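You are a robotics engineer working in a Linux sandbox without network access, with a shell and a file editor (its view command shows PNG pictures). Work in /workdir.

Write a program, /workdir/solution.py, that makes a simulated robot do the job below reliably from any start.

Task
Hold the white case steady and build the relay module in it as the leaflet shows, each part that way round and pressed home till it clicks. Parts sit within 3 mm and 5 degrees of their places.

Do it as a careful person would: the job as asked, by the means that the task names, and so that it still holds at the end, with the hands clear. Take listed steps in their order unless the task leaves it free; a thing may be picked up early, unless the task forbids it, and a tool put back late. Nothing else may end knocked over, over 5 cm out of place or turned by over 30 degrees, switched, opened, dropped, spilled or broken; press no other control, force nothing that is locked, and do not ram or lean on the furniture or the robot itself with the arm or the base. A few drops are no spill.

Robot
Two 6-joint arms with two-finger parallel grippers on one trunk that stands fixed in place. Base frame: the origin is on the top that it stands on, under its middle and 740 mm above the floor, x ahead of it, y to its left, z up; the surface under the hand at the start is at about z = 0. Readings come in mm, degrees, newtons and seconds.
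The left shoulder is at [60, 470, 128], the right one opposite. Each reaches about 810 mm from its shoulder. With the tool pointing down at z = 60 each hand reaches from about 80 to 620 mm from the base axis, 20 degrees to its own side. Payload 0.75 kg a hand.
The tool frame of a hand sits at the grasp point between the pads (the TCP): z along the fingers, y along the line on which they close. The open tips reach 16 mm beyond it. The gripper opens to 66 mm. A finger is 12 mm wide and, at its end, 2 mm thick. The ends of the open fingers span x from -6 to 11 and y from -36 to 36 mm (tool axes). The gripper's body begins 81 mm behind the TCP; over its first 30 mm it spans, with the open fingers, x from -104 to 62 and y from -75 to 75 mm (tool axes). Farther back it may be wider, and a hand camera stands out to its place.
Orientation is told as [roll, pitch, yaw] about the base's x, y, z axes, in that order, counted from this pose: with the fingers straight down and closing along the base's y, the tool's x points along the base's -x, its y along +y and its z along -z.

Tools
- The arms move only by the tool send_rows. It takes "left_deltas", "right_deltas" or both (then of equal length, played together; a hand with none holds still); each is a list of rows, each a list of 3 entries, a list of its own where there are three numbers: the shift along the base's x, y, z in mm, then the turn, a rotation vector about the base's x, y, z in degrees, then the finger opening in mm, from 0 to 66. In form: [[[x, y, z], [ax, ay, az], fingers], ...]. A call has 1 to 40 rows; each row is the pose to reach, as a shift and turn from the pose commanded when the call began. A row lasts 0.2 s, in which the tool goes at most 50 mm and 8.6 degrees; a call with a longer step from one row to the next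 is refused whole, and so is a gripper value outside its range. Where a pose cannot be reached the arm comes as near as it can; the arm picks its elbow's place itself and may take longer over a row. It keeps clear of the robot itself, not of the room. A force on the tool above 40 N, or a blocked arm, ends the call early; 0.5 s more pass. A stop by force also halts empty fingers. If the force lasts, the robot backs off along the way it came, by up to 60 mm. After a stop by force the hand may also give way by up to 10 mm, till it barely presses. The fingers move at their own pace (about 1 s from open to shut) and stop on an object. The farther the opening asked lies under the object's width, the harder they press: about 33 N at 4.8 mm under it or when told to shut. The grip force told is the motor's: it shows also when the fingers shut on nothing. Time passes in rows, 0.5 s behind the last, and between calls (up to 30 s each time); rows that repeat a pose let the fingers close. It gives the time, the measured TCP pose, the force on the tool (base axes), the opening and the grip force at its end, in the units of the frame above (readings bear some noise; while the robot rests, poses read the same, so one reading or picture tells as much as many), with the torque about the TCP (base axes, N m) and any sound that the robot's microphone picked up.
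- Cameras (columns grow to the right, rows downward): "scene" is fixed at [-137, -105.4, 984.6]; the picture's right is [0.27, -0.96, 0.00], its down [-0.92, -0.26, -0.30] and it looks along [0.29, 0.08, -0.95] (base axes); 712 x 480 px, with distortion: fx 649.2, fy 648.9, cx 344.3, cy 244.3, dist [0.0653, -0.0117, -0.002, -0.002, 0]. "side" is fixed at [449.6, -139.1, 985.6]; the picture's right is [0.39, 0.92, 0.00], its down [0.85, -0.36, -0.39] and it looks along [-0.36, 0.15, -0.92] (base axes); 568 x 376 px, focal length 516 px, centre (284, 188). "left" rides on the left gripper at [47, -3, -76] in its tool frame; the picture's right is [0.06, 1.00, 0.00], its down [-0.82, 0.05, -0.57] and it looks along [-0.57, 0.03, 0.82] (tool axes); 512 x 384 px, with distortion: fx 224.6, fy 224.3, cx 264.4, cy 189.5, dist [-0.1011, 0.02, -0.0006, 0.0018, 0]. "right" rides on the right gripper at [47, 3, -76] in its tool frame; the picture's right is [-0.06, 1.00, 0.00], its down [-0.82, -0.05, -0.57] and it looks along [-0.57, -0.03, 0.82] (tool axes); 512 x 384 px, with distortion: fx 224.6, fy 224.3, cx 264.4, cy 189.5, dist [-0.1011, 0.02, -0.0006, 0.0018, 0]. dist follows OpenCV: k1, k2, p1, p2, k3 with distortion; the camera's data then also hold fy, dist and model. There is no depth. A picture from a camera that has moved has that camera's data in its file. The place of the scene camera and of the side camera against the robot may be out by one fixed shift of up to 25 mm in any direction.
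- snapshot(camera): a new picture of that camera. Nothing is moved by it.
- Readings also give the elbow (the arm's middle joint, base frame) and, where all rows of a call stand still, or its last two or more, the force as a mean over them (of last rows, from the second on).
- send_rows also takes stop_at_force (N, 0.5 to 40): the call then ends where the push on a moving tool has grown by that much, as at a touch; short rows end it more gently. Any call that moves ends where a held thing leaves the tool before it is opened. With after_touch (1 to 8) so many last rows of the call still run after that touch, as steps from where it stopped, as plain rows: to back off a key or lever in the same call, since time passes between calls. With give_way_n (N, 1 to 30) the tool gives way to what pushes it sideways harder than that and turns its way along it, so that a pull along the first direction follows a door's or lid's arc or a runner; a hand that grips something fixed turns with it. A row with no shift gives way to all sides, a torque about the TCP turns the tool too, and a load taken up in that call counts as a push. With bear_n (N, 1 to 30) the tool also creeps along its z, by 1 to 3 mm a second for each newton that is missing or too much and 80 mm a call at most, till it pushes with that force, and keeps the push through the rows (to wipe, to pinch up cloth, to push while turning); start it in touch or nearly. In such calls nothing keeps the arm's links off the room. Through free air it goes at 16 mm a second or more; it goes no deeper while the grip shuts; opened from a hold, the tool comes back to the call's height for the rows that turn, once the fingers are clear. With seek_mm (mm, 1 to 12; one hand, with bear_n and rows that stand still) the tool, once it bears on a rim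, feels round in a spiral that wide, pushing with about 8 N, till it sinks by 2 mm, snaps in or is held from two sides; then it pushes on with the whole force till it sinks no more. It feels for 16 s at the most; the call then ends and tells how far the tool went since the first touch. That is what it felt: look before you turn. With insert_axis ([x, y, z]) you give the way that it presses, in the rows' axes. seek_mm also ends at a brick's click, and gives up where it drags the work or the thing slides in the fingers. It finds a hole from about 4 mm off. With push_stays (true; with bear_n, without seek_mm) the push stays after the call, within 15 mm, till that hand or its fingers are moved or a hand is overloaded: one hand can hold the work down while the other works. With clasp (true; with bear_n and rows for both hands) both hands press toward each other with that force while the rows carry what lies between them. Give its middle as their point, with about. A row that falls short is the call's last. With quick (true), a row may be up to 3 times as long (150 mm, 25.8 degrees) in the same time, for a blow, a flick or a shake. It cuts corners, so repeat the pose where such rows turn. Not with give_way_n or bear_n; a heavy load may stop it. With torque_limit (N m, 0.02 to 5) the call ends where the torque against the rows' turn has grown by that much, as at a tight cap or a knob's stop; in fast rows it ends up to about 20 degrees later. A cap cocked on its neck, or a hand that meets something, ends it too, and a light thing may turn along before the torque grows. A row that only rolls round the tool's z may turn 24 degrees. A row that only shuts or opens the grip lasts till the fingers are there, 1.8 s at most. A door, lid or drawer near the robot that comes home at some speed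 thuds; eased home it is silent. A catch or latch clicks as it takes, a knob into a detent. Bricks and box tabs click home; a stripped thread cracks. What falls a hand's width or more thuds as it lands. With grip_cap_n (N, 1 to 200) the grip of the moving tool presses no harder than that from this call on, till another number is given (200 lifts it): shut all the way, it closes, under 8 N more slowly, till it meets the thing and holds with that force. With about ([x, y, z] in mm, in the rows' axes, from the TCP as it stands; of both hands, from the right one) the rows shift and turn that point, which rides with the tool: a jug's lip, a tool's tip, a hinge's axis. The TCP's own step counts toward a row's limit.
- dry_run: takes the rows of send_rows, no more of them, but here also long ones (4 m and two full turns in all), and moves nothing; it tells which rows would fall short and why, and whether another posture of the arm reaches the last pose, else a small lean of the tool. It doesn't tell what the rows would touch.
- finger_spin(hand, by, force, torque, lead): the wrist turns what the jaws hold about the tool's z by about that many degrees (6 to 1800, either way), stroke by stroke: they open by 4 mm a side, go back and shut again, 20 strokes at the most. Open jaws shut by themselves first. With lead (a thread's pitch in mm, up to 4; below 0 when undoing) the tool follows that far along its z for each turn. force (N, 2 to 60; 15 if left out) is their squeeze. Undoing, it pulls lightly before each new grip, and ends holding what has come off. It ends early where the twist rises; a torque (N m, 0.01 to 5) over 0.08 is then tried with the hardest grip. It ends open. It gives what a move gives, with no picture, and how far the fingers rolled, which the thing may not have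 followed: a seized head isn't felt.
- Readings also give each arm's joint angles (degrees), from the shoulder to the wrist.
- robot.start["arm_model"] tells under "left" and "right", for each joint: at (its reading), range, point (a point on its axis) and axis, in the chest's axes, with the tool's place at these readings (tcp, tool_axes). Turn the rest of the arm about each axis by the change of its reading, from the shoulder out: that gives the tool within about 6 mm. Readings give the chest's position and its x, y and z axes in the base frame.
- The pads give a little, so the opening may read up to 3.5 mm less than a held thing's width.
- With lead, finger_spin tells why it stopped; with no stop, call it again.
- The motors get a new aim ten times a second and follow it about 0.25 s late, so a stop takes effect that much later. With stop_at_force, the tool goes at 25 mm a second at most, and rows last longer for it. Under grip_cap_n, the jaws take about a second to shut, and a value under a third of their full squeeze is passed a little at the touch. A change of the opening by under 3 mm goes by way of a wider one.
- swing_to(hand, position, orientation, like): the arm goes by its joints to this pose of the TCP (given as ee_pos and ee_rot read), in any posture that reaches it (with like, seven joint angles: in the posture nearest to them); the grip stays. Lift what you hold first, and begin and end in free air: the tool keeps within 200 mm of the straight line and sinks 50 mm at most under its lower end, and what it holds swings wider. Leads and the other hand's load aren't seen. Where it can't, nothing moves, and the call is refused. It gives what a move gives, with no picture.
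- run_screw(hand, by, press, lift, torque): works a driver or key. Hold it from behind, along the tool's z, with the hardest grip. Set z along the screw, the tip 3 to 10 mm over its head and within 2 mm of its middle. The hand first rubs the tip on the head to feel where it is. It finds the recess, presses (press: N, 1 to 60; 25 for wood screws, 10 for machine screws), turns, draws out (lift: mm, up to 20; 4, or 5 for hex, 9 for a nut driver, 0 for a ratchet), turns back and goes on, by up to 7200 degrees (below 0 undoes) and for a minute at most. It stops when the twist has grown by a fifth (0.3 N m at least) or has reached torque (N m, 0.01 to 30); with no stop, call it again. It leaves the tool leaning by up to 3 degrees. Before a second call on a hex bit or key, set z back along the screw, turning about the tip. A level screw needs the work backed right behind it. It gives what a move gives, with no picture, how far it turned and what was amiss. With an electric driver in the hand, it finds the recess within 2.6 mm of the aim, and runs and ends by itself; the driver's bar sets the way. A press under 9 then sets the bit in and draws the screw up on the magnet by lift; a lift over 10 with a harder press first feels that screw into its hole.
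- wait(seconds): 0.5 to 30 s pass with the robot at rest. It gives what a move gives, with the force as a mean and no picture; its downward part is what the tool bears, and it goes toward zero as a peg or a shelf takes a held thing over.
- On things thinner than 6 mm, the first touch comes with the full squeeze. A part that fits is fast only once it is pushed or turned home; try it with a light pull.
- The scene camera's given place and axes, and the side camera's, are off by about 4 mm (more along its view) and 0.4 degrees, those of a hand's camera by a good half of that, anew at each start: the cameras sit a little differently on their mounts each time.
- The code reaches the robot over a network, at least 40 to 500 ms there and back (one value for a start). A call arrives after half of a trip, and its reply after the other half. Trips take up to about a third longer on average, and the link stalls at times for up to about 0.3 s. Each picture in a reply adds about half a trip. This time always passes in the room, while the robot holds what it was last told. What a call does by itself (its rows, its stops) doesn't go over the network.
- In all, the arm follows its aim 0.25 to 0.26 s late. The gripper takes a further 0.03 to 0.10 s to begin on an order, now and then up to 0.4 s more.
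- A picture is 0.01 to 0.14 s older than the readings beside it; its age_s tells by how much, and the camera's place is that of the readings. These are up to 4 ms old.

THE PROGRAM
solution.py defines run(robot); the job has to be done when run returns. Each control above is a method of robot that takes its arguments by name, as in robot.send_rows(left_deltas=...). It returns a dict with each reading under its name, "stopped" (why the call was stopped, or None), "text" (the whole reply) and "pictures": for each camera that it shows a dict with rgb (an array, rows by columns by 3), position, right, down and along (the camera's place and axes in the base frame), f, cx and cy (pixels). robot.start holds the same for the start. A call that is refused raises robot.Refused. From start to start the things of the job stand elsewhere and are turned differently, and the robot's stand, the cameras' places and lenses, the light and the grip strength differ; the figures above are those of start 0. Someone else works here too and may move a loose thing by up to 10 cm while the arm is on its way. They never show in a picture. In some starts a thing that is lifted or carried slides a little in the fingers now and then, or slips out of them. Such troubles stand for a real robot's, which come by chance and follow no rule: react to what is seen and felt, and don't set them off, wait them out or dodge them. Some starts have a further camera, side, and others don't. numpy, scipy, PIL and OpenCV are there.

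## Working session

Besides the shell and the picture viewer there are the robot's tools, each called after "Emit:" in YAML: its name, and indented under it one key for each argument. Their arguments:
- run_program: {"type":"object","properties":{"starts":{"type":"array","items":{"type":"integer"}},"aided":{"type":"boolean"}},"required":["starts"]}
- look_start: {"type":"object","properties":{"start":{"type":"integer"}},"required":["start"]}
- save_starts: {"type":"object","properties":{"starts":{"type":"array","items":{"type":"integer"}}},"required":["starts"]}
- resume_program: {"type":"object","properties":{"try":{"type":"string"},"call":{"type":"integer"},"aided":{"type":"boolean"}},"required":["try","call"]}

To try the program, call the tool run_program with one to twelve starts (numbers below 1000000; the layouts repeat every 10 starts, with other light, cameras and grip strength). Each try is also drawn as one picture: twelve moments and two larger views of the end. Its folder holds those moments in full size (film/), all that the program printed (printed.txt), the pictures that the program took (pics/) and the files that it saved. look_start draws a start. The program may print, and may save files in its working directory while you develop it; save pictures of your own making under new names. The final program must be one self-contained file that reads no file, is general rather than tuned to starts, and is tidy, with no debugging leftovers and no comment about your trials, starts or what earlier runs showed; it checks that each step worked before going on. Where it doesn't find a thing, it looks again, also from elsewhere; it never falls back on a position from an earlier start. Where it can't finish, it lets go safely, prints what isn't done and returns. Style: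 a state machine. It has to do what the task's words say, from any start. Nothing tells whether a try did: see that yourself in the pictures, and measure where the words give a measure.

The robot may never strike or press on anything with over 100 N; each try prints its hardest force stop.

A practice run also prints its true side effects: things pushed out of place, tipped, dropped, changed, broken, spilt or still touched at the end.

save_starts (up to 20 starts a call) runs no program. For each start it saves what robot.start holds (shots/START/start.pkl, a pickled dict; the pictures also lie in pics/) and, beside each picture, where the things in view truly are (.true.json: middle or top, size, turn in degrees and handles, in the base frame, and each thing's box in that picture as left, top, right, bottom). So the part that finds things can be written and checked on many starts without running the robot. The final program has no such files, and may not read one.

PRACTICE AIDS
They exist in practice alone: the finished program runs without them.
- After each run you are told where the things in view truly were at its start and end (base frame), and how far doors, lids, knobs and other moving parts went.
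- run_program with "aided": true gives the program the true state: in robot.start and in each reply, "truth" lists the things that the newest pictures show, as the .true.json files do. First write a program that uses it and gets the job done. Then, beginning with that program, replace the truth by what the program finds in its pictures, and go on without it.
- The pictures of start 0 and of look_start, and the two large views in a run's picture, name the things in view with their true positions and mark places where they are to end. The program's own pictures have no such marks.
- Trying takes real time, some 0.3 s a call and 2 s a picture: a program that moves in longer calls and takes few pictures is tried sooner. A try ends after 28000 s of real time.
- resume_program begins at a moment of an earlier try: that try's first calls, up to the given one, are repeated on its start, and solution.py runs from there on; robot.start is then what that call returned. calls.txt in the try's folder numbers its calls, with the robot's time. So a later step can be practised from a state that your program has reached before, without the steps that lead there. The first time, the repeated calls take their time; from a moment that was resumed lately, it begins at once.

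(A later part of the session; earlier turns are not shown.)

```bash
cd /workdir; cat src/g_things.py src/g_world.py src/a_geom.py
```

```text
# ----------------------------------------------------------------------------
# The things of the job, and the leaflet's steps. A thing's x is the case's long
# axis, away from the red corner; its y points to the back; z is up.
# ----------------------------------------------------------------------------

DOWN, TO_BACK, TO_FRONT = np.array([0.0, 0, -1]), np.array([0.0, 1, 0]), np.array([0.0, -1, 0])
BOARD_Z = 8.0
SOCKET_Z = BOARD_Z + 4.4
HOOD_Z = BOARD_Z + 1.6
PLUG_Z = BOARD_Z + 7.5
RAIL_HEIGHT = 12.0

TRAY_PLACES = {'orange relay 1': (-71.2, 30), 'blue relay 1': (-23.2, 30), 'blue relay 2': (24.8, 30),
               'orange relay 2': (72.8, 30), 'radio': (-75, -30), 'converter': (-31, -30),
               'fuse': (7, -30), 'display': (67, -30)}


@dataclass
class Grip:
    """Where the fingers take a thing, in its frame."""
    width: float
    opening: float       # before and after the hold
    middle: tuple        # x and y of the pads
    tips_z: float
    yaws: tuple          # directions in which the hand may face
    pitches: tuple       # leans of the hand, the best first

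    def grasps(self):
        """Every grasp, with a small cost for being less handy."""
        return [(grasp_pose(self, yaw, pitch), 0.03 * rank) for yaw in self.yaws for rank, pitch in enumerate(self.pitches)]

    def is_met_by(self, gap):
        return abs(gap - self.width + 1) < 3.5


@dataclass
class Step:
    """One part's way home, in the case's frame."""
    name: str
    kind: str
    hand: str
    home: np.ndarray
    axis: np.ndarray
    depth: float         # from meeting the rim to home

    @property
    def is_sideways(self):
        return self.axis is not DOWN

    @property
    def hides_case(self):
        return self.kind in ('board', 'hood')

    def short_of_home(self, gap):
        return shift(*-self.axis * gap) @ self.home


LEANS = (0, -6, -12, -18, -24, -30, -36, 8, 16, 24)
GRIPS = {
    'left ear': Grip(24, 44, (-94, 0), 5.0, (0, 180), (-45, -50, -40, -54, -34, -28, -22, -15, 15, 22, 28, 34)),
    'right ear': Grip(24, 44, (94, 0), 5.0, (180, 0), (-45, -50, -40, -54, -34, -28, -22, -15, 15, 22, 28, 34)),
    'board': Grip(14, 30, (5.6, 0), 14.0, (90, -90), LEANS + (30,)),
    'hood': Grip(56, 66, (0, 0), 26.0, (0, 180), LEANS + (30,)),
    'orange': Grip(29, 43, (0, 0), 17.0, (0, 180), LEANS),
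    'blue': Grip(29, 43, (0, 0), 17.0, (0, 180), LEANS),
    'converter': Grip(32, 46, (0, 0), 15.0, (0, 180), LEANS),
    'radio': Grip(32, 46, (0, 0), 17.0, (0, 180), LEANS),
    'fuse': Grip(22, 36, (0, 0), 15.0, (0, 180), LEANS),
    'display': Grip(38, 52, (0, 0), 9.5, (0, 180), LEANS),
    'plug': Grip(22, 36, (0, -5), 4.0, (90, -90), LEANS),
}
BRACE = Grip(0, 0, (0, 0), 3.0, tuple(range(-180, 180, 20)), (-44, -52, -34, -24, 24, 34, 44, -14, 14))
SHUT_FINGERS = np.concatenate([np.linspace([x0, side, 16], [x1, 31 * side, -52], 70)
                               for x0, x1 in ((8.4, 21), (-1.8, -15)) for side in (-1, 1)])
STEPS = (
    [Step('board', 'board', 'left', shift(z=BOARD_Z), DOWN, 14 - BOARD_Z)]
    + [Step(name, name.split()[0], 'right', shift(x, 0, SOCKET_Z), DOWN, 5.5)
       for name, x in (('orange relay 1', -63), ('blue relay 1', -46), ('blue relay 2', -29),
                       ('orange relay 2', -12), ('converter', 27), ('fuse', 63), ('radio', 46))]
    + [Step('hood', 'hood', 'left', shift(z=HOOD_Z), DOWN, 36),
       Step('display', 'display', 'right', shift(36, 0, HOOD_Z + 41), DOWN, 7)]
    + [Step(f'front plug {k + 1}', 'plug', 'right', upright(x, -47.3, PLUG_Z, 0), TO_BACK, 8)
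       for k, x in enumerate((-36, 36))]
    + [Step(f'back plug {k + 1}', 'plug', 'right', upright(x, 47.3, PLUG_Z, 180), TO_FRONT, 8)
       for k, x in enumerate((-36, 36))])

BULKS = {
    'case': [(-80, 80, -46, 46, 0, 14), (-102, 102, -12, 12, 0, 14)],
    'board': [(-76.5, 76.5, -42.5, 42.5, 0, 1.6), (-72.5, 71, -18, 18, 0, 10.1), (-1.4, 12.6, -20, 20, 0, 31.7)]
    + [(x - 13, x + 13, y - 7, y + 7, 0, 20.4) for x in (-36, 36) for y in (-35.5, 35.5)],
    'rails': [(-50, 50, -48, 48, 0, 12)],
}


def grasp_pose(grip, yaw, pitch):
    """The tool's pose in the thing's frame."""
    tool = pointing((0, 0, 0), yaw, pitch)
    pad, corners = apply(tool, [3.0, 0, 10]), apply(tool, [[-1.8, 0, 16], [8.4, 0, 16]])
    return shift(grip.middle[0] - pad[0], grip.middle[1] - pad[1], grip.tips_z - corners[:, 2].min()) @ tool


def brace_pose(step, aside, yaw, pitch):
    """The tool's pose in the case's frame, with the shut fingers against the wall that faces a push."""
    tool = pointing((0, 0, 0), yaw, pitch)
    skin = apply(tool, SHUT_FINGERS) - apply(tool, [3, 0, 14])
    skin[:, 2] += BRACE.tips_z - skin[:, 2].min()
    low = skin[skin[:, 2] < 14]
    touch = low[(low @ step.axis).argmin()]
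    spot = shift(*step.axis * 46) @ shift(step.home[0, 3] + aside, 0, touch[2])
    return spot @ shift(*apply(tool, SHUT_FINGERS[0]) * -1 + skin[0] - touch) @ tool


class Thing:
    """A thing lies by itself, sits in another, or is held by an arm: its host."""

    def __init__(self, name, kind, place=None, host=None):
        self.name, self.kind, self.shape = name, kind, SHAPES.get(kind)
        self.floor = RAIL_HEIGHT if kind == 'board' else 0.0
        self.put(host, place)

    def put(self, host, place):
        self.host, self.place = host, place
        self.seen, self.site, self.astray = {}, None, False

    def fall(self):
        """It has left the hand, and has to be looked for below it."""
        pose = self.pose()
        self.put(None, upright(*pose[:2, 3], 0, yaw_of(pose)))
        self.floor, self.astray = 0.0, True

    def pose(self, arm=None):
        """Its pose; for an arm, as that arm's camera last saw it."""
        if isinstance(self.host, Thing):
            return self.host.pose(arm) @ self.place
        if self.host:
            return self.host.pose @ self.place
        return self.seen[arm].pose() if arm in self.seen else self.place

    def root(self):
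        return self.host.root() if isinstance(self.host, Thing) else self

    def bulk(self):
        if self.kind in BULKS:
            return [(np.array(b[::2], float), np.array(b[1::2], float)) for b in BULKS[self.kind]]
        return [(self.shape.low, self.shape.high)]

    def boxes(self):
        if self.kind == 'leaflet':
            sheet = self.pose() @ shift(0, -96, 0) @ turn(x=62)
            return [(sheet, np.array([-210.0, 0, -120]), np.array([210.0, 300, 0]))]
        return [(self.pose(), low, high) for low, high in self.bulk()]

    def balls(self):
        """Balls that fill it, in its host's frame."""
        found = []
        for low, high in self.bulk():
            radius = np.clip((high - low).min() / 2, 5, 12)
            inset = np.minimum(0.75 * radius, (high - low) / 2)
            ticks = [np.linspace(a, b, int(np.ceil((b - a) / 28)) + 1) for a, b in zip(low + inset, high - inset)]
            found += [[*centre, radius] for centre in itertools.product(*ticks)]
        return placed(self.place, np.array(found))
# ----------------------------------------------------------------------------
# The chart: things stand upright on the table and stay put, so their sightings
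# tell both where they are and how far the joints and the fixed cameras are off.
# ----------------------------------------------------------------------------

JOINT_DOUBT = [1.5, 1.0, 1.0, 1.5, 2.2, 2.5]
CAMERA_DOUBT = [4, 4, 4, 0.4, 0.4, 0.4]
SOURCES = ('left', 'right', 'scene', 'side')
DOUBTS = np.r_[JOINT_DOUBT, JOINT_DOUBT, CAMERA_DOUBT, CAMERA_DOUBT, 14, 14, 14]


class Sighting:
    """The pose of a thing in one view."""

    def __init__(self, view, in_camera):
        self.eye, self.in_camera = view.eye, in_camera
        self.rates = np.stack([step_between(self.pose(), self.eye.pose(0.1 * nudge) @ in_camera) / 0.1
                               for nudge in np.eye(len(self.eye.unknowns))], axis=1)

    def pose(self):
        return self.eye.pose() @ self.in_camera


class Eye:
    """Where a camera was when it took a picture, by the chart as it stands."""

    def __init__(self, chart, source, given, arm=None):
        self.chart, self.source, self.given, self.arm = chart, source, given, arm
        self.reading = arm.reading if arm else None
        first = 6 * SOURCES.index(source)
        self.unknowns = list(range(first, first + 6)) + ([] if arm else [24, 25, 26])

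    def pose(self, nudge=0.0):
        errors = self.chart.errors[self.unknowns] + nudge
        if self.arm:
            return tcp_at(self.source, self.reading + errors) @ self.arm.mount
        return shift(*errors[6:]) @ self.given @ from_twist(errors[:6])


@dataclass
class Site:
    """One stay of a thing on the table."""
    pose: np.ndarray
    size: float
    sightings: list


class Chart:
    def __init__(self, arms):
        self.arms, self.errors, self.sites = arms, np.zeros(len(DOUBTS)), []

    def confirm(self, thing, sighting):
        """Takes in a sighting that agrees with a thing's site, instead of older ones from much the same posture."""
        eye, site, cost = sighting.eye, thing.site, self.improve()
        errors, poses, older = self.errors.copy(), [other.pose.copy() for other in self.sites], site.sightings
        site.sightings = [sighting] + older
        self.improve()
        agrees = self.improve() < cost + 30
        if agrees:
            site.sightings = [sighting] + [old for old in older if old.eye.source != eye.source
                                           or (eye.arm and np.abs(old.eye.reading - eye.reading).max() > 15)]
        else:
            self.errors, site.sightings = errors, older
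            for other, pose in zip(self.sites, poses):
                other.pose[:] = pose
        self.improve()
        return agrees

    def add(self, thing, sighting):
        """Takes in any sighting; where it does not agree, the thing gets a new site."""
        if thing.site is None or not self.confirm(thing, sighting):
            pose = sighting.pose()
            thing.put(None, upright(*pose[:2, 3], thing.floor, yaw_of(pose)))
            thing.site = Site(thing.place, norm(thing.shape.high - thing.shape.low), [sighting])
            self.sites.append(thing.site)
            self.improve()

    def equations(self, site, sighting):
        """A sighting's misfit, and its change with the errors and with the site, all in units of doubt."""
        eye, seen = sighting.eye, sighting.pose()
        ray = seen[:3, 3] - eye.pose()[:3, 3]
        smallness = norm(ray) / site.size
        along = np.outer(unit(ray), unit(ray))
        weight = np.diag([0, 0, 0, 1 / (0.8 + smallness), 1 / (0.8 + smallness), 1 / (0.8 + 0.2 * smallness)])
        weight[:3, :3] = (np.eye(3) - along) / 2.5 + along / (2.5 + 0.005 * smallness * norm(ray))
        return weight @ step_between(site.pose, seen), weight @ sighting.rates, -weight[:, [0, 1, 5]]

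    def improve(self):
        """One step of least squares; gives the misfit that is left."""
        count = len(DOUBTS) + 3 * len(self.sites)
        rows, sides = [np.eye(len(DOUBTS), count) / DOUBTS[:, None]], [-self.errors / DOUBTS]
        for k, site in enumerate(self.sites):
            for sighting in site.sightings:
                misfit, by_errors, by_site = self.equations(site, sighting)
                rows.append(np.zeros((6, count)))
                rows[-1][:, sighting.eye.unknowns] = by_errors
                rows[-1][:, len(DOUBTS) + 3 * k:len(DOUBTS) + 3 * k + 3] = by_site
                sides.append(-misfit)
        rows, sides = np.concatenate(rows), np.concatenate(sides)
        change = np.linalg.lstsq(rows, sides, rcond=None)[0]
        self.errors += change[:len(DOUBTS)]
        for site, (x, y, yaw) in zip(self.sites, change[len(DOUBTS):].reshape(-1, 3)):
            site.pose[:] = stepped(site.pose, np.array([x, y, 0, 0, 0, yaw]))
        for k, hand in enumerate(HANDS):
            self.arms[hand].offsets = self.errors[6 * k:6 * k + 6].copy()
        return norm(rows @ change - sides) ** 2
import itertools
from contextlib import contextmanager
from dataclasses import dataclass
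from enum import Enum

import cv2
import numpy as np
from scipy.spatial import ConvexHull, cKDTree
from scipy.spatial.transform import Rotation

# ----------------------------------------------------------------------------
# Poses: 4 x 4 matrices in mm; angles in degrees.
# ----------------------------------------------------------------------------


def shift(x=0.0, y=0.0, z=0.0):
    pose = np.eye(4)
    pose[:3, 3] = x, y, z
    return pose


def turn(x=0.0, y=0.0, z=0.0):
    pose = np.eye(4)
    pose[:3, :3] = cv2.Rodrigues(np.radians([float(x), float(y), float(z)]))[0]
    return pose


def inverse(pose):
    back = np.eye(4)
    back[:3, :3] = pose[:3, :3].T
    back[:3, 3] = -pose[:3, :3].T @ pose[:3, 3]
    return back


def apply(pose, points):
    return np.asarray(points, float) @ pose[:3, :3].T + pose[:3, 3]


def from_twist(twist):
    """The pose of a shift and a rotation vector, given as six numbers."""
    return shift(*twist[:3]) @ turn(*twist[3:])


def to_twist(pose):
    return np.r_[pose[:3, 3], Rotation.from_matrix(pose[:3, :3]).as_rotvec(degrees=True)]


def step_between(start, end):
    """Shift and turn from one pose to another, in the axes they are given in."""
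    angles = Rotation.from_matrix(end[:3, :3] @ start[:3, :3].T).as_rotvec(degrees=True)
    return np.r_[end[:3, 3] - start[:3, 3], angles]


def stepped(pose, step):
    return shift(*(pose[:3, 3] + step[:3])) @ turn(*step[3:]) @ shift(*-pose[:3, 3]) @ pose


def yaw_of(pose):
    return np.degrees(np.arctan2(pose[1, 0], pose[0, 0]))


def tilt_of(pose):
    return np.degrees(np.arccos(np.clip(pose[2, 2], -1, 1)))


def wrapped(angle):
    return (angle + 180) % 360 - 180


def upright(x, y, z, yaw):
    return shift(x, y, z) @ turn(z=yaw)


def norm(vector):
    return float(np.linalg.norm(vector))
```

```bash
cd /workdir; cat src/h_job.py
```

```text
# ----------------------------------------------------------------------------
# The bench: what is where, how the arms get about, and how things are found.
# ----------------------------------------------------------------------------

OTHER = {'left': 'right', 'right': 'left'}
REST_POSES = {'left': pointing((230, 290, 230), -45), 'right': pointing((230, -290, 230), 45)}
LOOKOUT_HEIGHT = 150.0
SCAN = [(x, y) for x in (190, 60, -60, 300) for y in (0, -150, 170, -300, 310)]
TABLE = (150, 0), (260, 420)
WIDE = ([4, 4, 6, 2.5, 2.5, 2], 22)
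NEAR = ([3, 3, 3, 1.5, 1.5, 1.5], 14)
STEADY = ([1.5, 1.5, 1.5, 0.2, 0.2, 0.5], 9)
CLOSE = ([1.2, 1.2, 1.2, 0.7, 0.7, 0.7], 7)
JUST_TAKEN = ([0.6, 0.3, 0.8, 0.3, 0.6, 0.3], 6)
HELD_STILL = ([0.15, 0.1, 0.15, 0.1, 0.2, 0.1], 4)
HELD_LOOSE = ([3, 0.2, 5, 0.3, 6, 0.3], 22)
ALL_YAWS = np.arange(0, 360, 12.0)
LOOKALIKES = {'plug': (90, 180, 270), 'orange': (), 'blue': (), 'converter': (), 'fuse': ()}
GOOD_FIT, GOOD_FIND = 0.5, 0.42
SURE_FIND = {'plug': 0.58}


class Missing(Trouble):
    """A thing is not where it should be."""

    def __init__(self, thing):
        super().__init__(f'the {thing.name} is not where it was')
        self.thing = thing


class Moved(Trouble):
    """A thing was found near where it should be."""

    def __init__(self, thing):
        super().__init__(f'the {thing.name} has moved')
        self.thing = thing


def above(pose, height):
    return shift(z=height) @ pose


class Bench:
    def __init__(self, robot):
        self.link = Link(robot)
        self.arms = self.link.arms
        self.chart = Chart(self.arms)
        self.things = {kind: Thing(kind, kind) for kind in ('tray', 'case', 'board', 'hood', 'leaflet', 'rails')}
        self.case, self.tray = self.things['case'], self.things['tray']
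        for name, (x, y) in TRAY_PLACES.items():
            self.things[name] = Thing(name, name.split()[0], shift(x, y, 5), self.tray)
        self.plugs = [Thing(f'plug {k + 1}', 'plug') for k in range(4)]
        self.things.update({plug.name: plug for plug in self.plugs})
        self.hold = self.berth = None

    @property
    def holder(self):
        return self.hold and self.arms[self.hold.hand]

    def lost(self):
        return [thing for thing in self.things.values()
                if (thing.place is None or thing.astray) and thing.kind not in ('leaflet', 'rails')]

    def known(self):
        return [thing for thing in self.things.values() if thing.root().place is not None]

    def load(self, arm):
        return next((thing for thing in self.things.values() if thing.host is arm), None)

    def group(self, thing):
        """The shapes of a thing and of all that sits in it, with their places in its frame."""
        return [(thing.shape, np.eye(4))] + [(part.shape, part.place) for part in self.things.values() if part.host is thing]

    # -- getting about ---------------------------------------------------------

    def load_balls(self, arm):
        return self.load(arm).balls() if self.load(arm) else NO_BALLS

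    def boxes(self, without=()):
        return [box for thing in self.known() if thing not in without and not isinstance(thing.host, Arm)
                for box in thing.boxes()]

    def room(self, arm, opening=None):
        other = self.arms[OTHER[arm.hand]]
        others = arm_balls(other.hand, other.joints, np.r_[hand_balls(other.gap), self.load_balls(other)])
        return Room(arm.hand, hand_balls(max(arm.gap, opening or 0)), self.boxes(), others + [0, 0, 0, ARM_GAP],
                    self.load_balls(arm))

    def go(self, arm, pose, opening=None):
        """Takes the hand to a pose in free air."""
        goal, opening = reachable(arm.hand, pose), None if self.load(arm) else opening
        path = None if goal is None else self.room(arm, opening).route(arm.joints, goal)
        if path is None:
            raise Trouble(f'no free way for the {arm.hand} arm')
        arm.travel(path, opening)

    def rest(self, arm):
        if norm(step_between(arm.pose, REST_POSES[arm.hand])) > 30:
            self.go(arm, REST_POSES[arm.hand], OPEN)

    def leave(self, arm, height):
        """Takes the hand up; where something is in the way there, to wherever it has more room."""
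        room = self.room(arm)
        upward = postures_for(arm.hand, [above(arm.pose, rise) for rise in np.arange(6, height, 6)], arm.joints)
        gaps = room.clearance([arm.joints, *upward])
        if gaps.min() > min(gaps[0], 12) - 2:
            arm.rise(height)
        elif len(path := room.way_out(arm.joints)) > 1:
            arm.follow(spaced(path), speed=10)

    def lookout(self, arm, point, height=LOOKOUT_HEIGHT):
        """A roomy pose, near the arm's posture, from which its camera sees a point on the table."""
        room, best = self.room(arm, None if self.load(arm) else OPEN), (-np.inf, None)
        for yaw, pitch in itertools.product(range(-180, 180, 20), (10, -10, -25)):
            pose = pointing((*point, 10), yaw, pitch) @ shift(15, 0, -height)
            joints = reachable(arm.hand, pose)
            if joints is not None and joints[4] > 20:
                gap = room.clearance(joints)[0]
                score = min(gap, 50) - 0.1 * abs(joints[5]) - 0.03 * norm(joints - arm.joints) + 0.3 * pitch
                best = max(best, (score if gap > 20 else -np.inf, pose), key=lambda pair: pair[0])
        return best[1]

    # -- looking ---------------------------------------------------------------

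    def snapshot(self, camera):
        return View(self.link.call('snapshot', camera=camera)['pictures'][camera])

    def overviews(self):
        """A new view from each fixed camera."""
        views = {camera: self.snapshot(camera) for camera in self.link.fixed_cameras}
        for camera, view in views.items():
            view.eye = Eye(self.chart, camera, view.given)
        return list(views.values())

    def look(self, arm):
        view = self.snapshot(arm.hand)
        view.eye = Eye(self.chart, arm.hand, view.given, arm)
        view.fingers = [(shape, inverse(arm.mount)) for shape in finger_shapes(arm.gap)]
        return view

    def calibrate(self, arm):
        """Finds how the hand's camera sits against the open fingers."""
        view = self.snapshot(arm.hand)
        arm.given_mount = inverse(arm.read_pose) @ view.given
        tips, roots = finger_shapes(arm.gap)
        guess = inverse(arm.given_mount)
        found = fit(view, [(tips, np.eye(4))], guess, [2, 2, 3, 0.25, 0.25, 0.25], [(roots, guess)],
                    pivot=arm.given_mount, reach=14)
        arm.mount = inverse(found.pose) if found.support > 0.7 else arm.given_mount
        return found.support > 0.7

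    def measure(self, view, thing, level, guess=None):
        """Fits a thing near where it is expected."""
        camera, arm, (doubt, reach) = inverse(view.pose), view.eye.arm, level
        others = [(other.shape, camera @ other.pose(arm)) for other in self.known()
                  if thing not in (other, other.host) and other.shape and other.kind != 'leaflet']
        guess = camera @ (thing.pose(arm) if guess is None else guess)
        pivot = inverse(thing.place) @ PAD if isinstance(thing.host, Arm) else None
        found = fit(view, self.group(thing), guess, doubt, others, pivot, camera[:3, 2], reach)
        if reach > 10 and pivot is None:
            found = fit(view, self.group(thing), found.pose, CLOSE[0], others, up=camera[:3, 2], reach=CLOSE[1])
        found.seen = view.pose @ found.pose
        return found

    def colours(self, view):
        if view.colours is None:
            loads = [(load.shape, inverse(view.pose) @ load.pose()) for load in map(self.load, self.arms.values()) if load]
            balls = [arm_balls(arm.hand, arm.joints, hand_balls(arm.gap))
                     for arm in self.arms.values() if arm is not view.eye.arm]
            view.colours = Colours(view, loads, np.concatenate([POST_BALLS, *balls]))
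        return view.colours

    def rate(self, view, thing, guess):
        """Fits a thing near a guess, and tells how well edges and colours bear that out."""
        found = self.measure(view, thing, WIDE, guess)
        pattern = pattern_of(self.group(thing), inverse(found.pose)[:3, 3], -thing.floor, 400)
        found.quality = min(found.support, 1.2) * self.colours(view).scores(pattern, found.pose)[0]
        return found

    def rate_all_ways(self, view, thing, guess):
        """The best fit among the ways round in which a thing looks much alike."""
        found = [self.rate(view, thing, guess)]
        if found[0].quality > 0.2:
            level = upright(*found[0].seen[:2, 3], guess[2, 3], yaw_of(found[0].seen))
            found += [self.rate(view, thing, level @ turn(z=angle)) for angle in LOOKALIKES.get(thing.kind, (180,))]
        return max(found, key=lambda one: one.quality)

    def is_taken(self, thing, pose):
        """Whether another thing is known to lie there."""
        centre = np.r_[apply(pose, thing.shape.middle), 0.0]
        boxes = [box for other in self.known() if other.root() is not thing and other.kind != 'rails'
                 and not isinstance(other.host, Arm) for box in other.boxes()]
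        return box_gaps(centre[None], boxes)[0] < 6

    def search(self, view, thing, middle, reach, yaws=ALL_YAWS, count=3):
        """The likeliest places of a thing that lies on the table, the best first."""
        guesses = candidates(self.colours(view), self.group(thing), shift(z=thing.floor), middle, reach, yaws, count)
        guesses = [(score, pose) for score, pose in guesses if not self.is_taken(thing, pose)]
        rate = self.rate_all_ways if yaws is ALL_YAWS else self.rate
        found = [rate(view, thing, pose) for score, pose in guesses if score > max(0.5, guesses[0][0] - 0.25)]
        return sorted(found, key=lambda one: -one.quality)

    def note(self, view, thing, found, charted=True):
        """Takes a fit for true."""
        arm = view.eye.arm
        if isinstance(thing.host, Arm):
            thing.place = arm.mount @ found.pose
        elif thing.host:
            thing.place = inverse(thing.host.pose(arm)) @ view.pose @ found.pose
        else:
            sighting = Sighting(view, found.pose)
            if charted:
                self.chart.add(thing, sighting)
            if arm:
                thing.seen[arm] = sighting

    def track(self, view, thing, level):
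        """Follows a thing that should be very near where it was last seen."""
        found = self.measure(view, thing, level)
        if found.support < GOOD_FIT and level is not WIDE:
            found = self.measure(view, thing, WIDE)
        if found.support < GOOD_FIT:
            raise Missing(thing)
        self.note(view, thing, found, charted=False)

    def watch(self, view, part, level=HELD_STILL):
        """Follows a held part, which can only slide and tip between the pads."""
        found, slid = self.measure(view, part, level), False
        if found.support < 0.55:
            loose = self.measure(view, part, HELD_LOOSE)
            slid = loose.support > max(found.support + 0.2, GOOD_FIT)
            found = loose if slid else found
        if slid or level is not HELD_STILL:
            self.note(view, part, found)
        return found

    def spot(self, view, thing):
        """Finds a thing again that should lie about where it was."""
        found = [(self.rate_all_ways if thing.kind == 'plug' else self.rate)(view, thing, thing.pose())]
        if found[0].quality < 0.62:
            found += self.search(view, thing, thing.pose()[:2, 3], 40, yaw_of(thing.pose()) + np.arange(-24, 25, 8), 2)
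        best = max(found, key=lambda one: one.quality)
        if best.quality < (0.6 if best.support > 0.65 else 1) * GOOD_FIND:
            raise Missing(thing)
        self.note(view, thing, best)

    def look_round(self, things, point):
        """Looks round a point with the nearer free hand, for things of one kind."""
        for arm in sorted(self.arms.values(), key=lambda arm: (bool(self.load(arm)), norm(shoulder(arm.hand)[:2] - point))):
            pose = self.lookout(arm, point)
            if pose is not None:
                self.go(arm, pose, OPEN)
                view, things = self.look(arm), list(things)
                for found in self.search(view, things[0], point, 130, count=1 + len(things)):
                    if things and found.quality > SURE_FIND.get(things[0].kind, GOOD_FIND) and not self.is_taken(things[0], found.seen):
                        self.note(view, things.pop(0), found)
                return

    def find(self, things, views):
        """Finds things of one kind by a hand's camera: where the fixed cameras suggest, else all over the table."""
        points = [(0.5, thing.pose()[:2, 3]) for thing in things if thing.place is not None]
        for thing in things:
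            thing.put(None, None)
        hints = [(found, view) for view in views for found in self.search(view, things[0], *TABLE, count=3 + len(things))]
        points += [(found.quality, found.seen[:2, 3]) for found, _ in hints] + [(0.25, np.array(spot, float)) for spot in SCAN]
        tried = []
        for point in [point for quality, point in sorted(points, key=lambda pair: -pair[0]) if quality >= 0.25]:
            left = [thing for thing in things if thing.place is None]
            if left and all(norm(point - other) > 35 for other in tried + [t.place[:2, 3] for t in things if t not in left]):
                tried.append(point)
                self.look_round(left, point)
        for thing, view in itertools.product(things, views):
            if thing.place is None:
                raise Trouble(f'the {thing.name} is nowhere to be seen')
            for found in [found for found, source in hints if source is view]:
                error = step_between(thing.pose(), view.pose @ found.pose)
                if found.quality > GOOD_FIND and norm(error[:2]) < 20 + norm(thing.shape.high) / 2 and norm(error[3:]) < 15:
                    self.chart.confirm(thing, Sighting(view, found.pose))
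                    break

    def find_leaflet(self, views):
        leaflet = self.things['leaflet']
        found = [(found, view) for view in views
                 for found in self.search(view, leaflet, (450, 0), (170, 220), np.arange(-132, -47, 6.0))]
        best, view = max(found, key=lambda pair: pair[0].quality, default=(None, None))
        if best and best.quality > GOOD_FIND:
            self.note(view, leaflet, best)
        return leaflet.place is not None
```

```bash
cd /workdir; cat src/i_plan.py src/j_work.py
```

```text
# ----------------------------------------------------------------------------
# Planning: the grasps and holds that leave both arms most room.
# ----------------------------------------------------------------------------

STANDOFF = 50.0
PUSH_LEAD = 25.0
ROOMY, ENOUGH = 16.0, 5.0
CASE_SHIFTS = [(0, 0)] + [(r * np.cos(a), r * np.sin(a)) for r in (22, 40) for a in np.radians([0, -30, 30, -60, 60, -90, 90, 180])]
CASE_TURNS = (0, -10, 10, -19, 19)
SPARE_SPOTS = [(x, y) for x in (90, 140, 40, 190, 290) for y in (-130, -180, -230, -280, 130, 180, 230)]


def viewpoint(grasp):
    """Where the hand first looks at what it is going to grasp."""
    return above(grasp @ shift(z=-45), 18)


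def way_in(grasp):
    return [grasp, above(grasp, STANDOFF), viewpoint(grasp)]


@dataclass
class Option:
    """One way for a hand to take a part or to hold the case."""
    score: float
    hand: str
    grip: Grip
    grasp: np.ndarray
    thing: Thing
    balls: np.ndarray    # the room that the arm takes meanwhile


@dataclass
class Plan:
    score: float = 0.0
    take: Option = None
    hold: Option = None


def best_first(options):
    return sorted(options, key=lambda option: -option.score)


def paired(takes, holds):
    """The take and the hold that leave most room, also between the two arms."""
    best, takes = Plan(), best_first(takes)
    for hold in best_first(holds):
        for take in itertools.takewhile(lambda take: take.score * hold.score / ROOMY > best.score, takes):
            gap = min(1.5 * (ball_gaps(take.balls, hold.balls).min() + 2 - ARM_GAP), ROOMY)
            best = best_first([best, Plan(take.score * hold.score * gap / ROOMY ** 2, take, hold)])[0]
    return best


@contextmanager
def supposing(thing, place):
    """Lets a thing lie elsewhere, in thought."""
    real = thing.host, thing.place
    thing.host, thing.place = None, place
    try:
        yield
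    finally:
        thing.host, thing.place = real


class Planner(Bench):
    def weigh(self, hand, grip, thing, choices, shared=None, lead=None, boxes=()):
        """Scores choices of (grasp, cost, poses that it needs) by their least gap; fingers need less than the rest."""
        room = Room(hand, HAND_BALLS, [*self.boxes([thing]), *boxes])
        finger = np.r_[TIP_BALLS, ROOT_BALLS]
        fingers = np.r_[both_fingers(finger, grip.width), both_fingers(finger, grip.opening)]
        weights = np.where(fingers[:, 2] > -20, 8, 3)
        options = []
        for grasp, cost, poses in choices:
            postures = postures_for(hand, poses)
            if len(postures) < len(poses):
                continue
            postures, balls = np.array(postures), placed(np.array(poses), fingers)
            gaps = np.minimum(box_gaps(balls, room.boxes), ball_gaps(balls, room.balls) - 3) * weights
            slack = min(np.abs(postures[:, 4]).min() - 8, np.minimum(postures - JOINT_LOW, JOINT_HIGH - postures).min() - 3)
            ease = min(gaps.min(), 2.5 * slack, ROOMY)
            ease = ease > 0 and min(ease, room.clearance(postures).min())
            if ease > 0:
                aims = [] if lead is None else postures_for(hand, [shift(*lead) @ poses[0]])
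                taken = arm_balls(hand, [*postures[:shared], *aims], hand_balls(grip.opening)).reshape(-1, 4)
                options.append(Option(ease * (1 - cost), hand, grip, grasp, thing, taken))
        return best_first(options)

    def takes(self, step, part=None):
        """Ways to bring a part home; a plug is fetched before the other hand comes in."""
        grip, case = GRIPS[step.kind], self.case.pose()
        before = case @ step.short_of_home(step.depth + 8)
        in_hand = part is not None and isinstance(part.host, Arm)
        choices = [(grasp, cost, [case @ step.home @ grasp, before @ grasp, above(before @ grasp, 35)]
                    + (way_in(part.pose() @ grasp) if part and not in_hand else []))
                   for grasp, cost in ([(inverse(part.place), 0)] if in_hand else grip.grasps())]
        if step.is_sideways:
            return self.weigh(step.hand, grip, part, choices, 3, PUSH_LEAD * case[:3, :3] @ step.axis)
        return self.weigh(step.hand, grip, part, choices)

    def ear_holds(self, hand, *places):
        grip = GRIPS[hand + ' ear']
        choices = [(grasp, cost / 3, [pose for place in places for pose in way_in(place @ grasp)]) for grasp, cost in grip.grasps()]
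        return self.weigh(hand, grip, self.case, choices, 1)

    def braces(self, step):
        """Ways to take a plug's push at the far wall: in line with it, or beside the plug that sits there."""
        case, plug, choices = self.case.pose(), SHAPES['plug'], []
        plugs = [(case @ other.home, plug.low, plug.high) for other in STEPS if other.axis is TO_BACK]
        for aside in (0, -12, 12) if step.axis is TO_BACK else (-18, 18, -25, 25):
            for yaw, (rank, pitch) in itertools.product(BRACE.yaws, enumerate(BRACE.pitches)):
                brace = brace_pose(step, aside, yaw, pitch)
                pose = case @ brace
                choices.append((brace, 0.02 * rank + 0.01 * abs(aside), [pose, pose @ shift(z=-20), viewpoint(pose)]))
        return self.weigh(OTHER[step.hand], BRACE, self.case, choices, 2, -PUSH_LEAD * case[:3, :3] @ step.axis,
                          plugs if step.axis is TO_FRONT else ())

    def holds(self, step):
        return self.braces(step) if step.is_sideways else self.ear_holds(OTHER[step.hand], self.case.pose())

    def best_plan(self, step, parts):
        """The best plan for a step; the present hold is kept where it will do."""
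        takes = [take for part in parts for take in self.takes(step, part)]
        if self.hold and self.hold.hand != step.hand and not step.is_sideways:
            plan = paired(takes, [self.hold])
            if plan.score > 0.6 * self.hold.score:
                return plan
        return paired(takes, self.holds(step)) if takes else Plan()

    def is_clear(self, thing, margin):
        """Whether a thing, with what sits in it, keeps a margin from all else."""
        own = [other for other in self.known() if other.root() is thing]
        balls = np.concatenate([placed(other.pose() @ inverse(other.place), other.balls()) for other in own])
        fixed = np.r_[POST_BALLS, BASE_BALLS]
        return min(box_gaps(balls, BASE_PLATES + self.boxes(own)).min(), ball_gaps(balls, fixed).min()) > margin

    def room_for(self, steps, floor=0.0):
        """The least score that the case's place allows the steps; it stops counting at a floor."""
        least = ROOMY
        for step in steps:
            takes = self.takes(step) if least > floor else []
            least = min(least, paired(takes, self.holds(step)).score if takes and takes[0].score > floor else 0)
        return least

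    def roomier_place(self, steps):
        """A place for the case near its first one where the steps have more room, and a hold to slide it there."""
        here, best, most = self.case.pose(), None, max(1.5 * self.room_for(steps), ENOUGH / 2)
        places = [stepped(self.berth, np.array([x, y, 0, 0, 0, yaw])) for x, y in CASE_SHIFTS for yaw in CASE_TURNS]
        for place in sorted(places, key=lambda place: norm(step_between(here, place) * [1, 1, 1, 1, 1, 1.8])):
            with supposing(self.case, place):
                score = self.room_for(steps, most) if self.is_clear(self.case, 10) else 0
            holds = score > most and best_first(self.ear_holds('left', here, place) + self.ear_holds('right', here, place))
            if holds:
                best, most = (place, holds[0]), 1.2 * score
            if most > 2 * ENOUGH:
                break
        return best

    def spare_place(self, part):
        """A clear place on the table where the hand can lay what it holds."""
        hand, grasp, grip = part.host.hand, inverse(part.place), GRIPS[part.kind]
        places = [upright(*spot, 0, yaw) for spot in SPARE_SPOTS for yaw in range(0, 360, 30)]
        best, most = None, 0.0
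        for place in sorted(places, key=lambda place: norm(step_between(part.pose(), place))):
            with supposing(part, place):
                options = self.is_clear(part, 25) and self.weigh(hand, grip, part, [(grasp, 0, way_in(place @ grasp))])
            if options and options[0].score > most + 1:
                best, most = place, options[0].score
        if best is None:
            raise Trouble(f'there is no room to lay the {part.name} down')
        return best

    def handier_place(self, step, part, score):
        """A place on the table from which a part is easier to bring home, and a way to lay it there."""
        grip, holds, here, best = GRIPS[step.kind], self.holds(step), part.pose(), (1.5 * score, None, None)
        picks = best_first(option for hand in HANDS for option in self.weigh(
            hand, grip, part, [(grasp, cost, way_in(here @ grasp)) for grasp, cost in grip.grasps()]))
        for spot in sorted(SPARE_SPOTS, key=lambda spot: norm(here[:2, 3] - spot)):
            for yaw in range(0, 360, 45):
                place = upright(*spot, 0, yaw_of(here) + yaw)
                with supposing(part, place):
                    score = paired(self.takes(step, part), holds).score if self.is_clear(part, 25) else 0
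                for pick in picks[:6] if score > best[0] else []:
                    if pick.score > best[0] and self.weigh(pick.hand, grip, part, [(pick.grasp, 0, way_in(place @ pick.grasp))]):
                        best = min(score, pick.score), place, pick
            if best[0] > 0.7 * min([pick.score for pick in picks[:1]], default=0):
                break
        return best[2] and best[1:]
# ----------------------------------------------------------------------------
# The handwork: taking hold, lining up, pressing home and letting go.
# ----------------------------------------------------------------------------


def squared(place, planned):
    """A place in the hand, as the pads correct it: centred between them, and flat on both."""
    x, _, z, _, pitch, _ = to_twist(inverse(PAD) @ place @ inverse(planned) @ PAD)
    return PAD @ shift(x, 0, z) @ turn(y=pitch) @ inverse(PAD) @ planned


class Worker(Planner):
    def sight(self, arm, thing, pose):
        """Goes to where the hand sees a thing that it is about to touch, and makes sure that it still lies there."""
        root, planned = thing.root(), thing.pose()
        self.go(arm, viewpoint(pose), OPEN)
        self.spot(self.look(arm), root)
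        if norm(step_between(planned, thing.pose())) > 15:
            raise Moved(root)

    def grasp(self, option):
        """Shuts the fingers on a thing, by sight."""
        arm, thing, grip, grasp = self.arms[option.hand], option.thing, option.grip, option.grasp
        self.sight(arm, thing, thing.pose() @ grasp)
        height = thing.shape.high[2] - grip.tips_z + 7
        arm.slide(above(thing.pose(arm) @ grasp, height), grip.opening)
        view = self.look(arm)
        self.track(view, thing.root(), NEAR)
        if thing.host:
            self.track(view, thing, STEADY)
        arm.settle(above(thing.pose(arm) @ grasp, height), 1.5, tries=2)
        arm.slide(above(thing.pose(arm) @ grasp, 1.0), speed=8)
        arm.settle(thing.pose(arm) @ grasp, 0.8, tries=3)
        arm.check(arm.grip(0))
        if not grip.is_met_by(arm.gap):
            self.let_go(arm, grip)
            raise Missing(thing)

    def let_go(self, arm, grip):
        arm.relax()
        arm.grip(grip.opening)
        arm.rise(STANDOFF)

    def home_in(self, arm, goal, tolerance):
        """Brings the empty hand to a pose in the case's frame, by sight."""
        for _ in range(4):
            self.track(self.look(arm), self.case, NEAR)
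            if norm(step_between(arm.pose @ PAD, self.case.pose(arm) @ goal @ PAD)[:3]) < tolerance:
                return
            arm.settle(self.case.pose(arm) @ goal, 0.6 * tolerance, tries=2)

    def hold_case(self, hold):
        self.grasp(hold)
        self.hold = hold

    def brace_case(self, step, brace):
        """Sets the shut fingers against the wall of the case."""
        arm, beside = self.arms[brace.hand], shift(*step.axis * 3) @ brace.grasp
        self.sight(arm, self.case, self.case.pose() @ beside)
        arm.grip(0)
        self.hold = brace
        for goal, tolerance in ((beside @ shift(z=-20), 2.5), (beside, 1.2)):
            arm.slide(self.case.pose(arm) @ goal, speed=8)
            self.home_in(arm, goal, tolerance)
        arm.slide(self.case.pose(arm) @ shift(*-step.axis) @ brace.grasp, speed=3, free=False)

    def free_case(self):
        hold, self.hold = self.hold, None
        if hold and hold.grip is BRACE:
            arm = self.arms[hold.hand]
            arm.slide(arm.pose @ shift(z=-20), speed=8)
            arm.slide(viewpoint(arm.pose @ shift(z=20)))
        elif hold:
            self.let_go(self.arms[hold.hand], hold.grip)

    def slide_case(self, place):
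        """Draws the held case over the table."""
        arm, grasp = self.arms[self.hold.hand], inverse(self.case.pose()) @ self.holder.pose
        goal = place @ grasp
        arm.slide(goal, speed=4, free=False)
        for _ in range(3):
            arm.aim_at(stepped(arm.aim, 0.7 * step_between(arm.pose, goal) * [1, 1, 0, 0, 0, 1]), speed=3, rest=1, free=False)
        reached = arm.pose @ inverse(grasp)
        self.case.put(None, upright(*reached[:2, 3], 0, yaw_of(reached)))
        self.free_case()
        self.spot(self.look(arm), self.case)

    def pick(self, take):
        arm, part = self.arms[take.hand], take.thing
        self.grasp(take)
        part.put(arm, squared(inverse(arm.pose) @ part.pose(arm), inverse(take.grasp)))
        arm.slide(above(arm.pose, 12), speed=5)
        self.leave(arm, STANDOFF - 12)
        self.watch(self.look(arm), part, JUST_TAKEN)

    def lay(self, part, place):
        """Sets a held part down on the table."""
        arm = part.host
        self.go(arm, above(place @ inverse(part.place), STANDOFF))
        self.watch(self.look(arm), part)
        arm.slide(above(place @ inverse(part.place), 8))
        arm.settle(above(place @ inverse(part.place), 8), 1.5, tries=2)
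        arm.slide(above(place @ inverse(part.place), -3), speed=3, free=False)
        part.put(None, place)
        part.floor = 0.0
        self.let_go(arm, GRIPS[part.kind])

    def aligned(self, step, part, gap):
        """The tool's pose with the held part so far short of its home."""
        return self.case.pose(part.host) @ step.short_of_home(gap) @ inverse(part.place)

    def offset(self, step, part):
        """Where the held part is from its home: along the way in, across it, and turned."""
        error = step_between(step.home, inverse(self.case.pose(part.host)) @ part.pose())
        along = error[:3] @ step.axis
        return -along, error[:3] - along * step.axis, error[3:]

    def push_axis(self, step):
        return self.case.pose(self.arms[step.hand])[:3, :3] @ step.axis

    def preview(self, step, grasp):
        """Sights the case with the empty hand, from where it will hold a part that hides it."""
        arm, before = self.arms[step.hand], step.short_of_home(step.depth + 3) @ grasp
        self.go(arm, above(self.case.pose() @ before, 40), OPEN)
        self.spot(self.look(arm), self.case)
        arm.slide(above(self.case.pose(arm) @ before, 12))
        self.track(self.look(arm), self.case, NEAR)

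    def keep_in_sight(self, step, part):
        """Follows the held part, and the case as far as the part leaves it in sight."""
        view = self.look(part.host)
        self.watch(view, part)
        if not step.hides_case:
            return self.track(view, self.case, STEADY)
        found = self.measure(view, self.case, STEADY)
        if found.count > 60 and found.support > GOOD_FIT:
            self.note(view, self.case, found, charted=False)

    def line_up(self, step, part):
        arm = part.host
        self.go(arm, above(self.aligned(step, part, step.depth + 8), 35))
        view = self.look(arm)
        self.watch(view, part)
        if not step.hides_case:
            self.spot(view, self.case)
        arm.slide(self.aligned(step, part, step.depth + 8), speed=10)
        for tolerance in (0.7, 0.7, 0.7, 0.9, 1.2, 1.6):
            self.keep_in_sight(step, part)
            gap, across, turned = self.offset(step, part)
            if gap < step.depth + 4.5 and norm(across) < tolerance and norm(turned) < 1.5 * tolerance:
                return
            arm.settle(self.aligned(step, part, step.depth + 3), 0.5, self.push_axis(step), tries=3)
        raise Trouble(f'the {part.name} would not line up')

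    def press_down(self, step, part, has_clicked):
        """Presses a part that is lined up; where it sits on a rim, the hand feels round for the way in."""
        arm, axis = part.host, self.push_axis(step)
        if self.offset(step, part)[0] > 3:
            arm.slide(self.aligned(step, part, 1.0), speed=3, free=False)
        for force in (7, 14, 22):
            if has_clicked() or (force > 7 and self.offset(step, part)[0] > step.depth - 2):
                break
            arm.check(arm.aim_at(arm.aim_to_push(self.aligned(step, part, 0), force * axis), speed=4, rest=1, free=False))
        if not has_clicked():
            arm.play([arm.aim] * 3, free=False, bear_n=18, seek_mm=4, insert_axis=axis.tolist())

    def press_sideways(self, step, part, has_clicked):
        """Pushes a plug in while the other hand pushes back as hard."""
        arm, holder = part.host, self.holder
        stand, tip = holder.joints, apply(holder.pose, [3, 0, 14])
        line = unit(self.push_axis(step) + unit((tip - part.pose()[:3, 3]) * [1, 1, 0]))
        if self.offset(step, part)[0] > 6:
            arm.slide(self.aligned(step, part, 5.0), speed=3, free=False)
        for force in (2, 3.5, 5, 6.5, 8):
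            self.keep_in_sight(step, part)
            gap, across, turned = self.offset(step, part)
            if has_clicked() or norm(across) > 4 or norm(turned) > 6 or norm(apply(holder.pose, [3, 0, 14]) - tip) > 12:
                break
            self.link.ramp({arm: arm.aim_to_push(self.aligned(step, part, max(gap - 2, 0)), force * line),
                            holder: holder.aim_to_bear(stand, force * (line - 0.4 * DOWN), tip)})
        self.link.ramp({arm: arm.aim_for(arm.pose), holder: holder.aim_for(holder.pose)})

    def check_seat(self, arm, step, part):
        """Looks whether a part that was let go sits in its place; if not, it counts as loose."""
        view = self.look(arm)
        self.track(view, self.case, NEAR)
        found = self.measure(view, part, CLOSE)
        error = step_between(self.case.pose(arm) @ step.home, found.seen)
        if found.support > GOOD_FIT and (norm(error[:3]) > 3 or norm(error[3:]) > 5):
            print(f'the {part.name} does not seem to sit right')

    def retreat(self, arm, step):
        """Takes a hand away from whatever it touches; a part that has not gone home is drawn out again."""
        part = self.load(arm)
        arm.relax()
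        if not part:
            arm.grip(min(arm.gap + 14, OPEN))
        elif self.case.place is not None:
            gap, across, _ = self.offset(step, part)
            if -5 < gap < step.depth + 6 and norm(across) < 15:
                goal = shift(*self.push_axis(step) * (gap - step.depth - 8)) @ arm.pose
                arm.slide(goal, speed=4, free=False)
                arm.settle(goal, 2.0, tries=3)
        self.leave(arm, min(STANDOFF, 130 - arm.pose[2, 3]))
```

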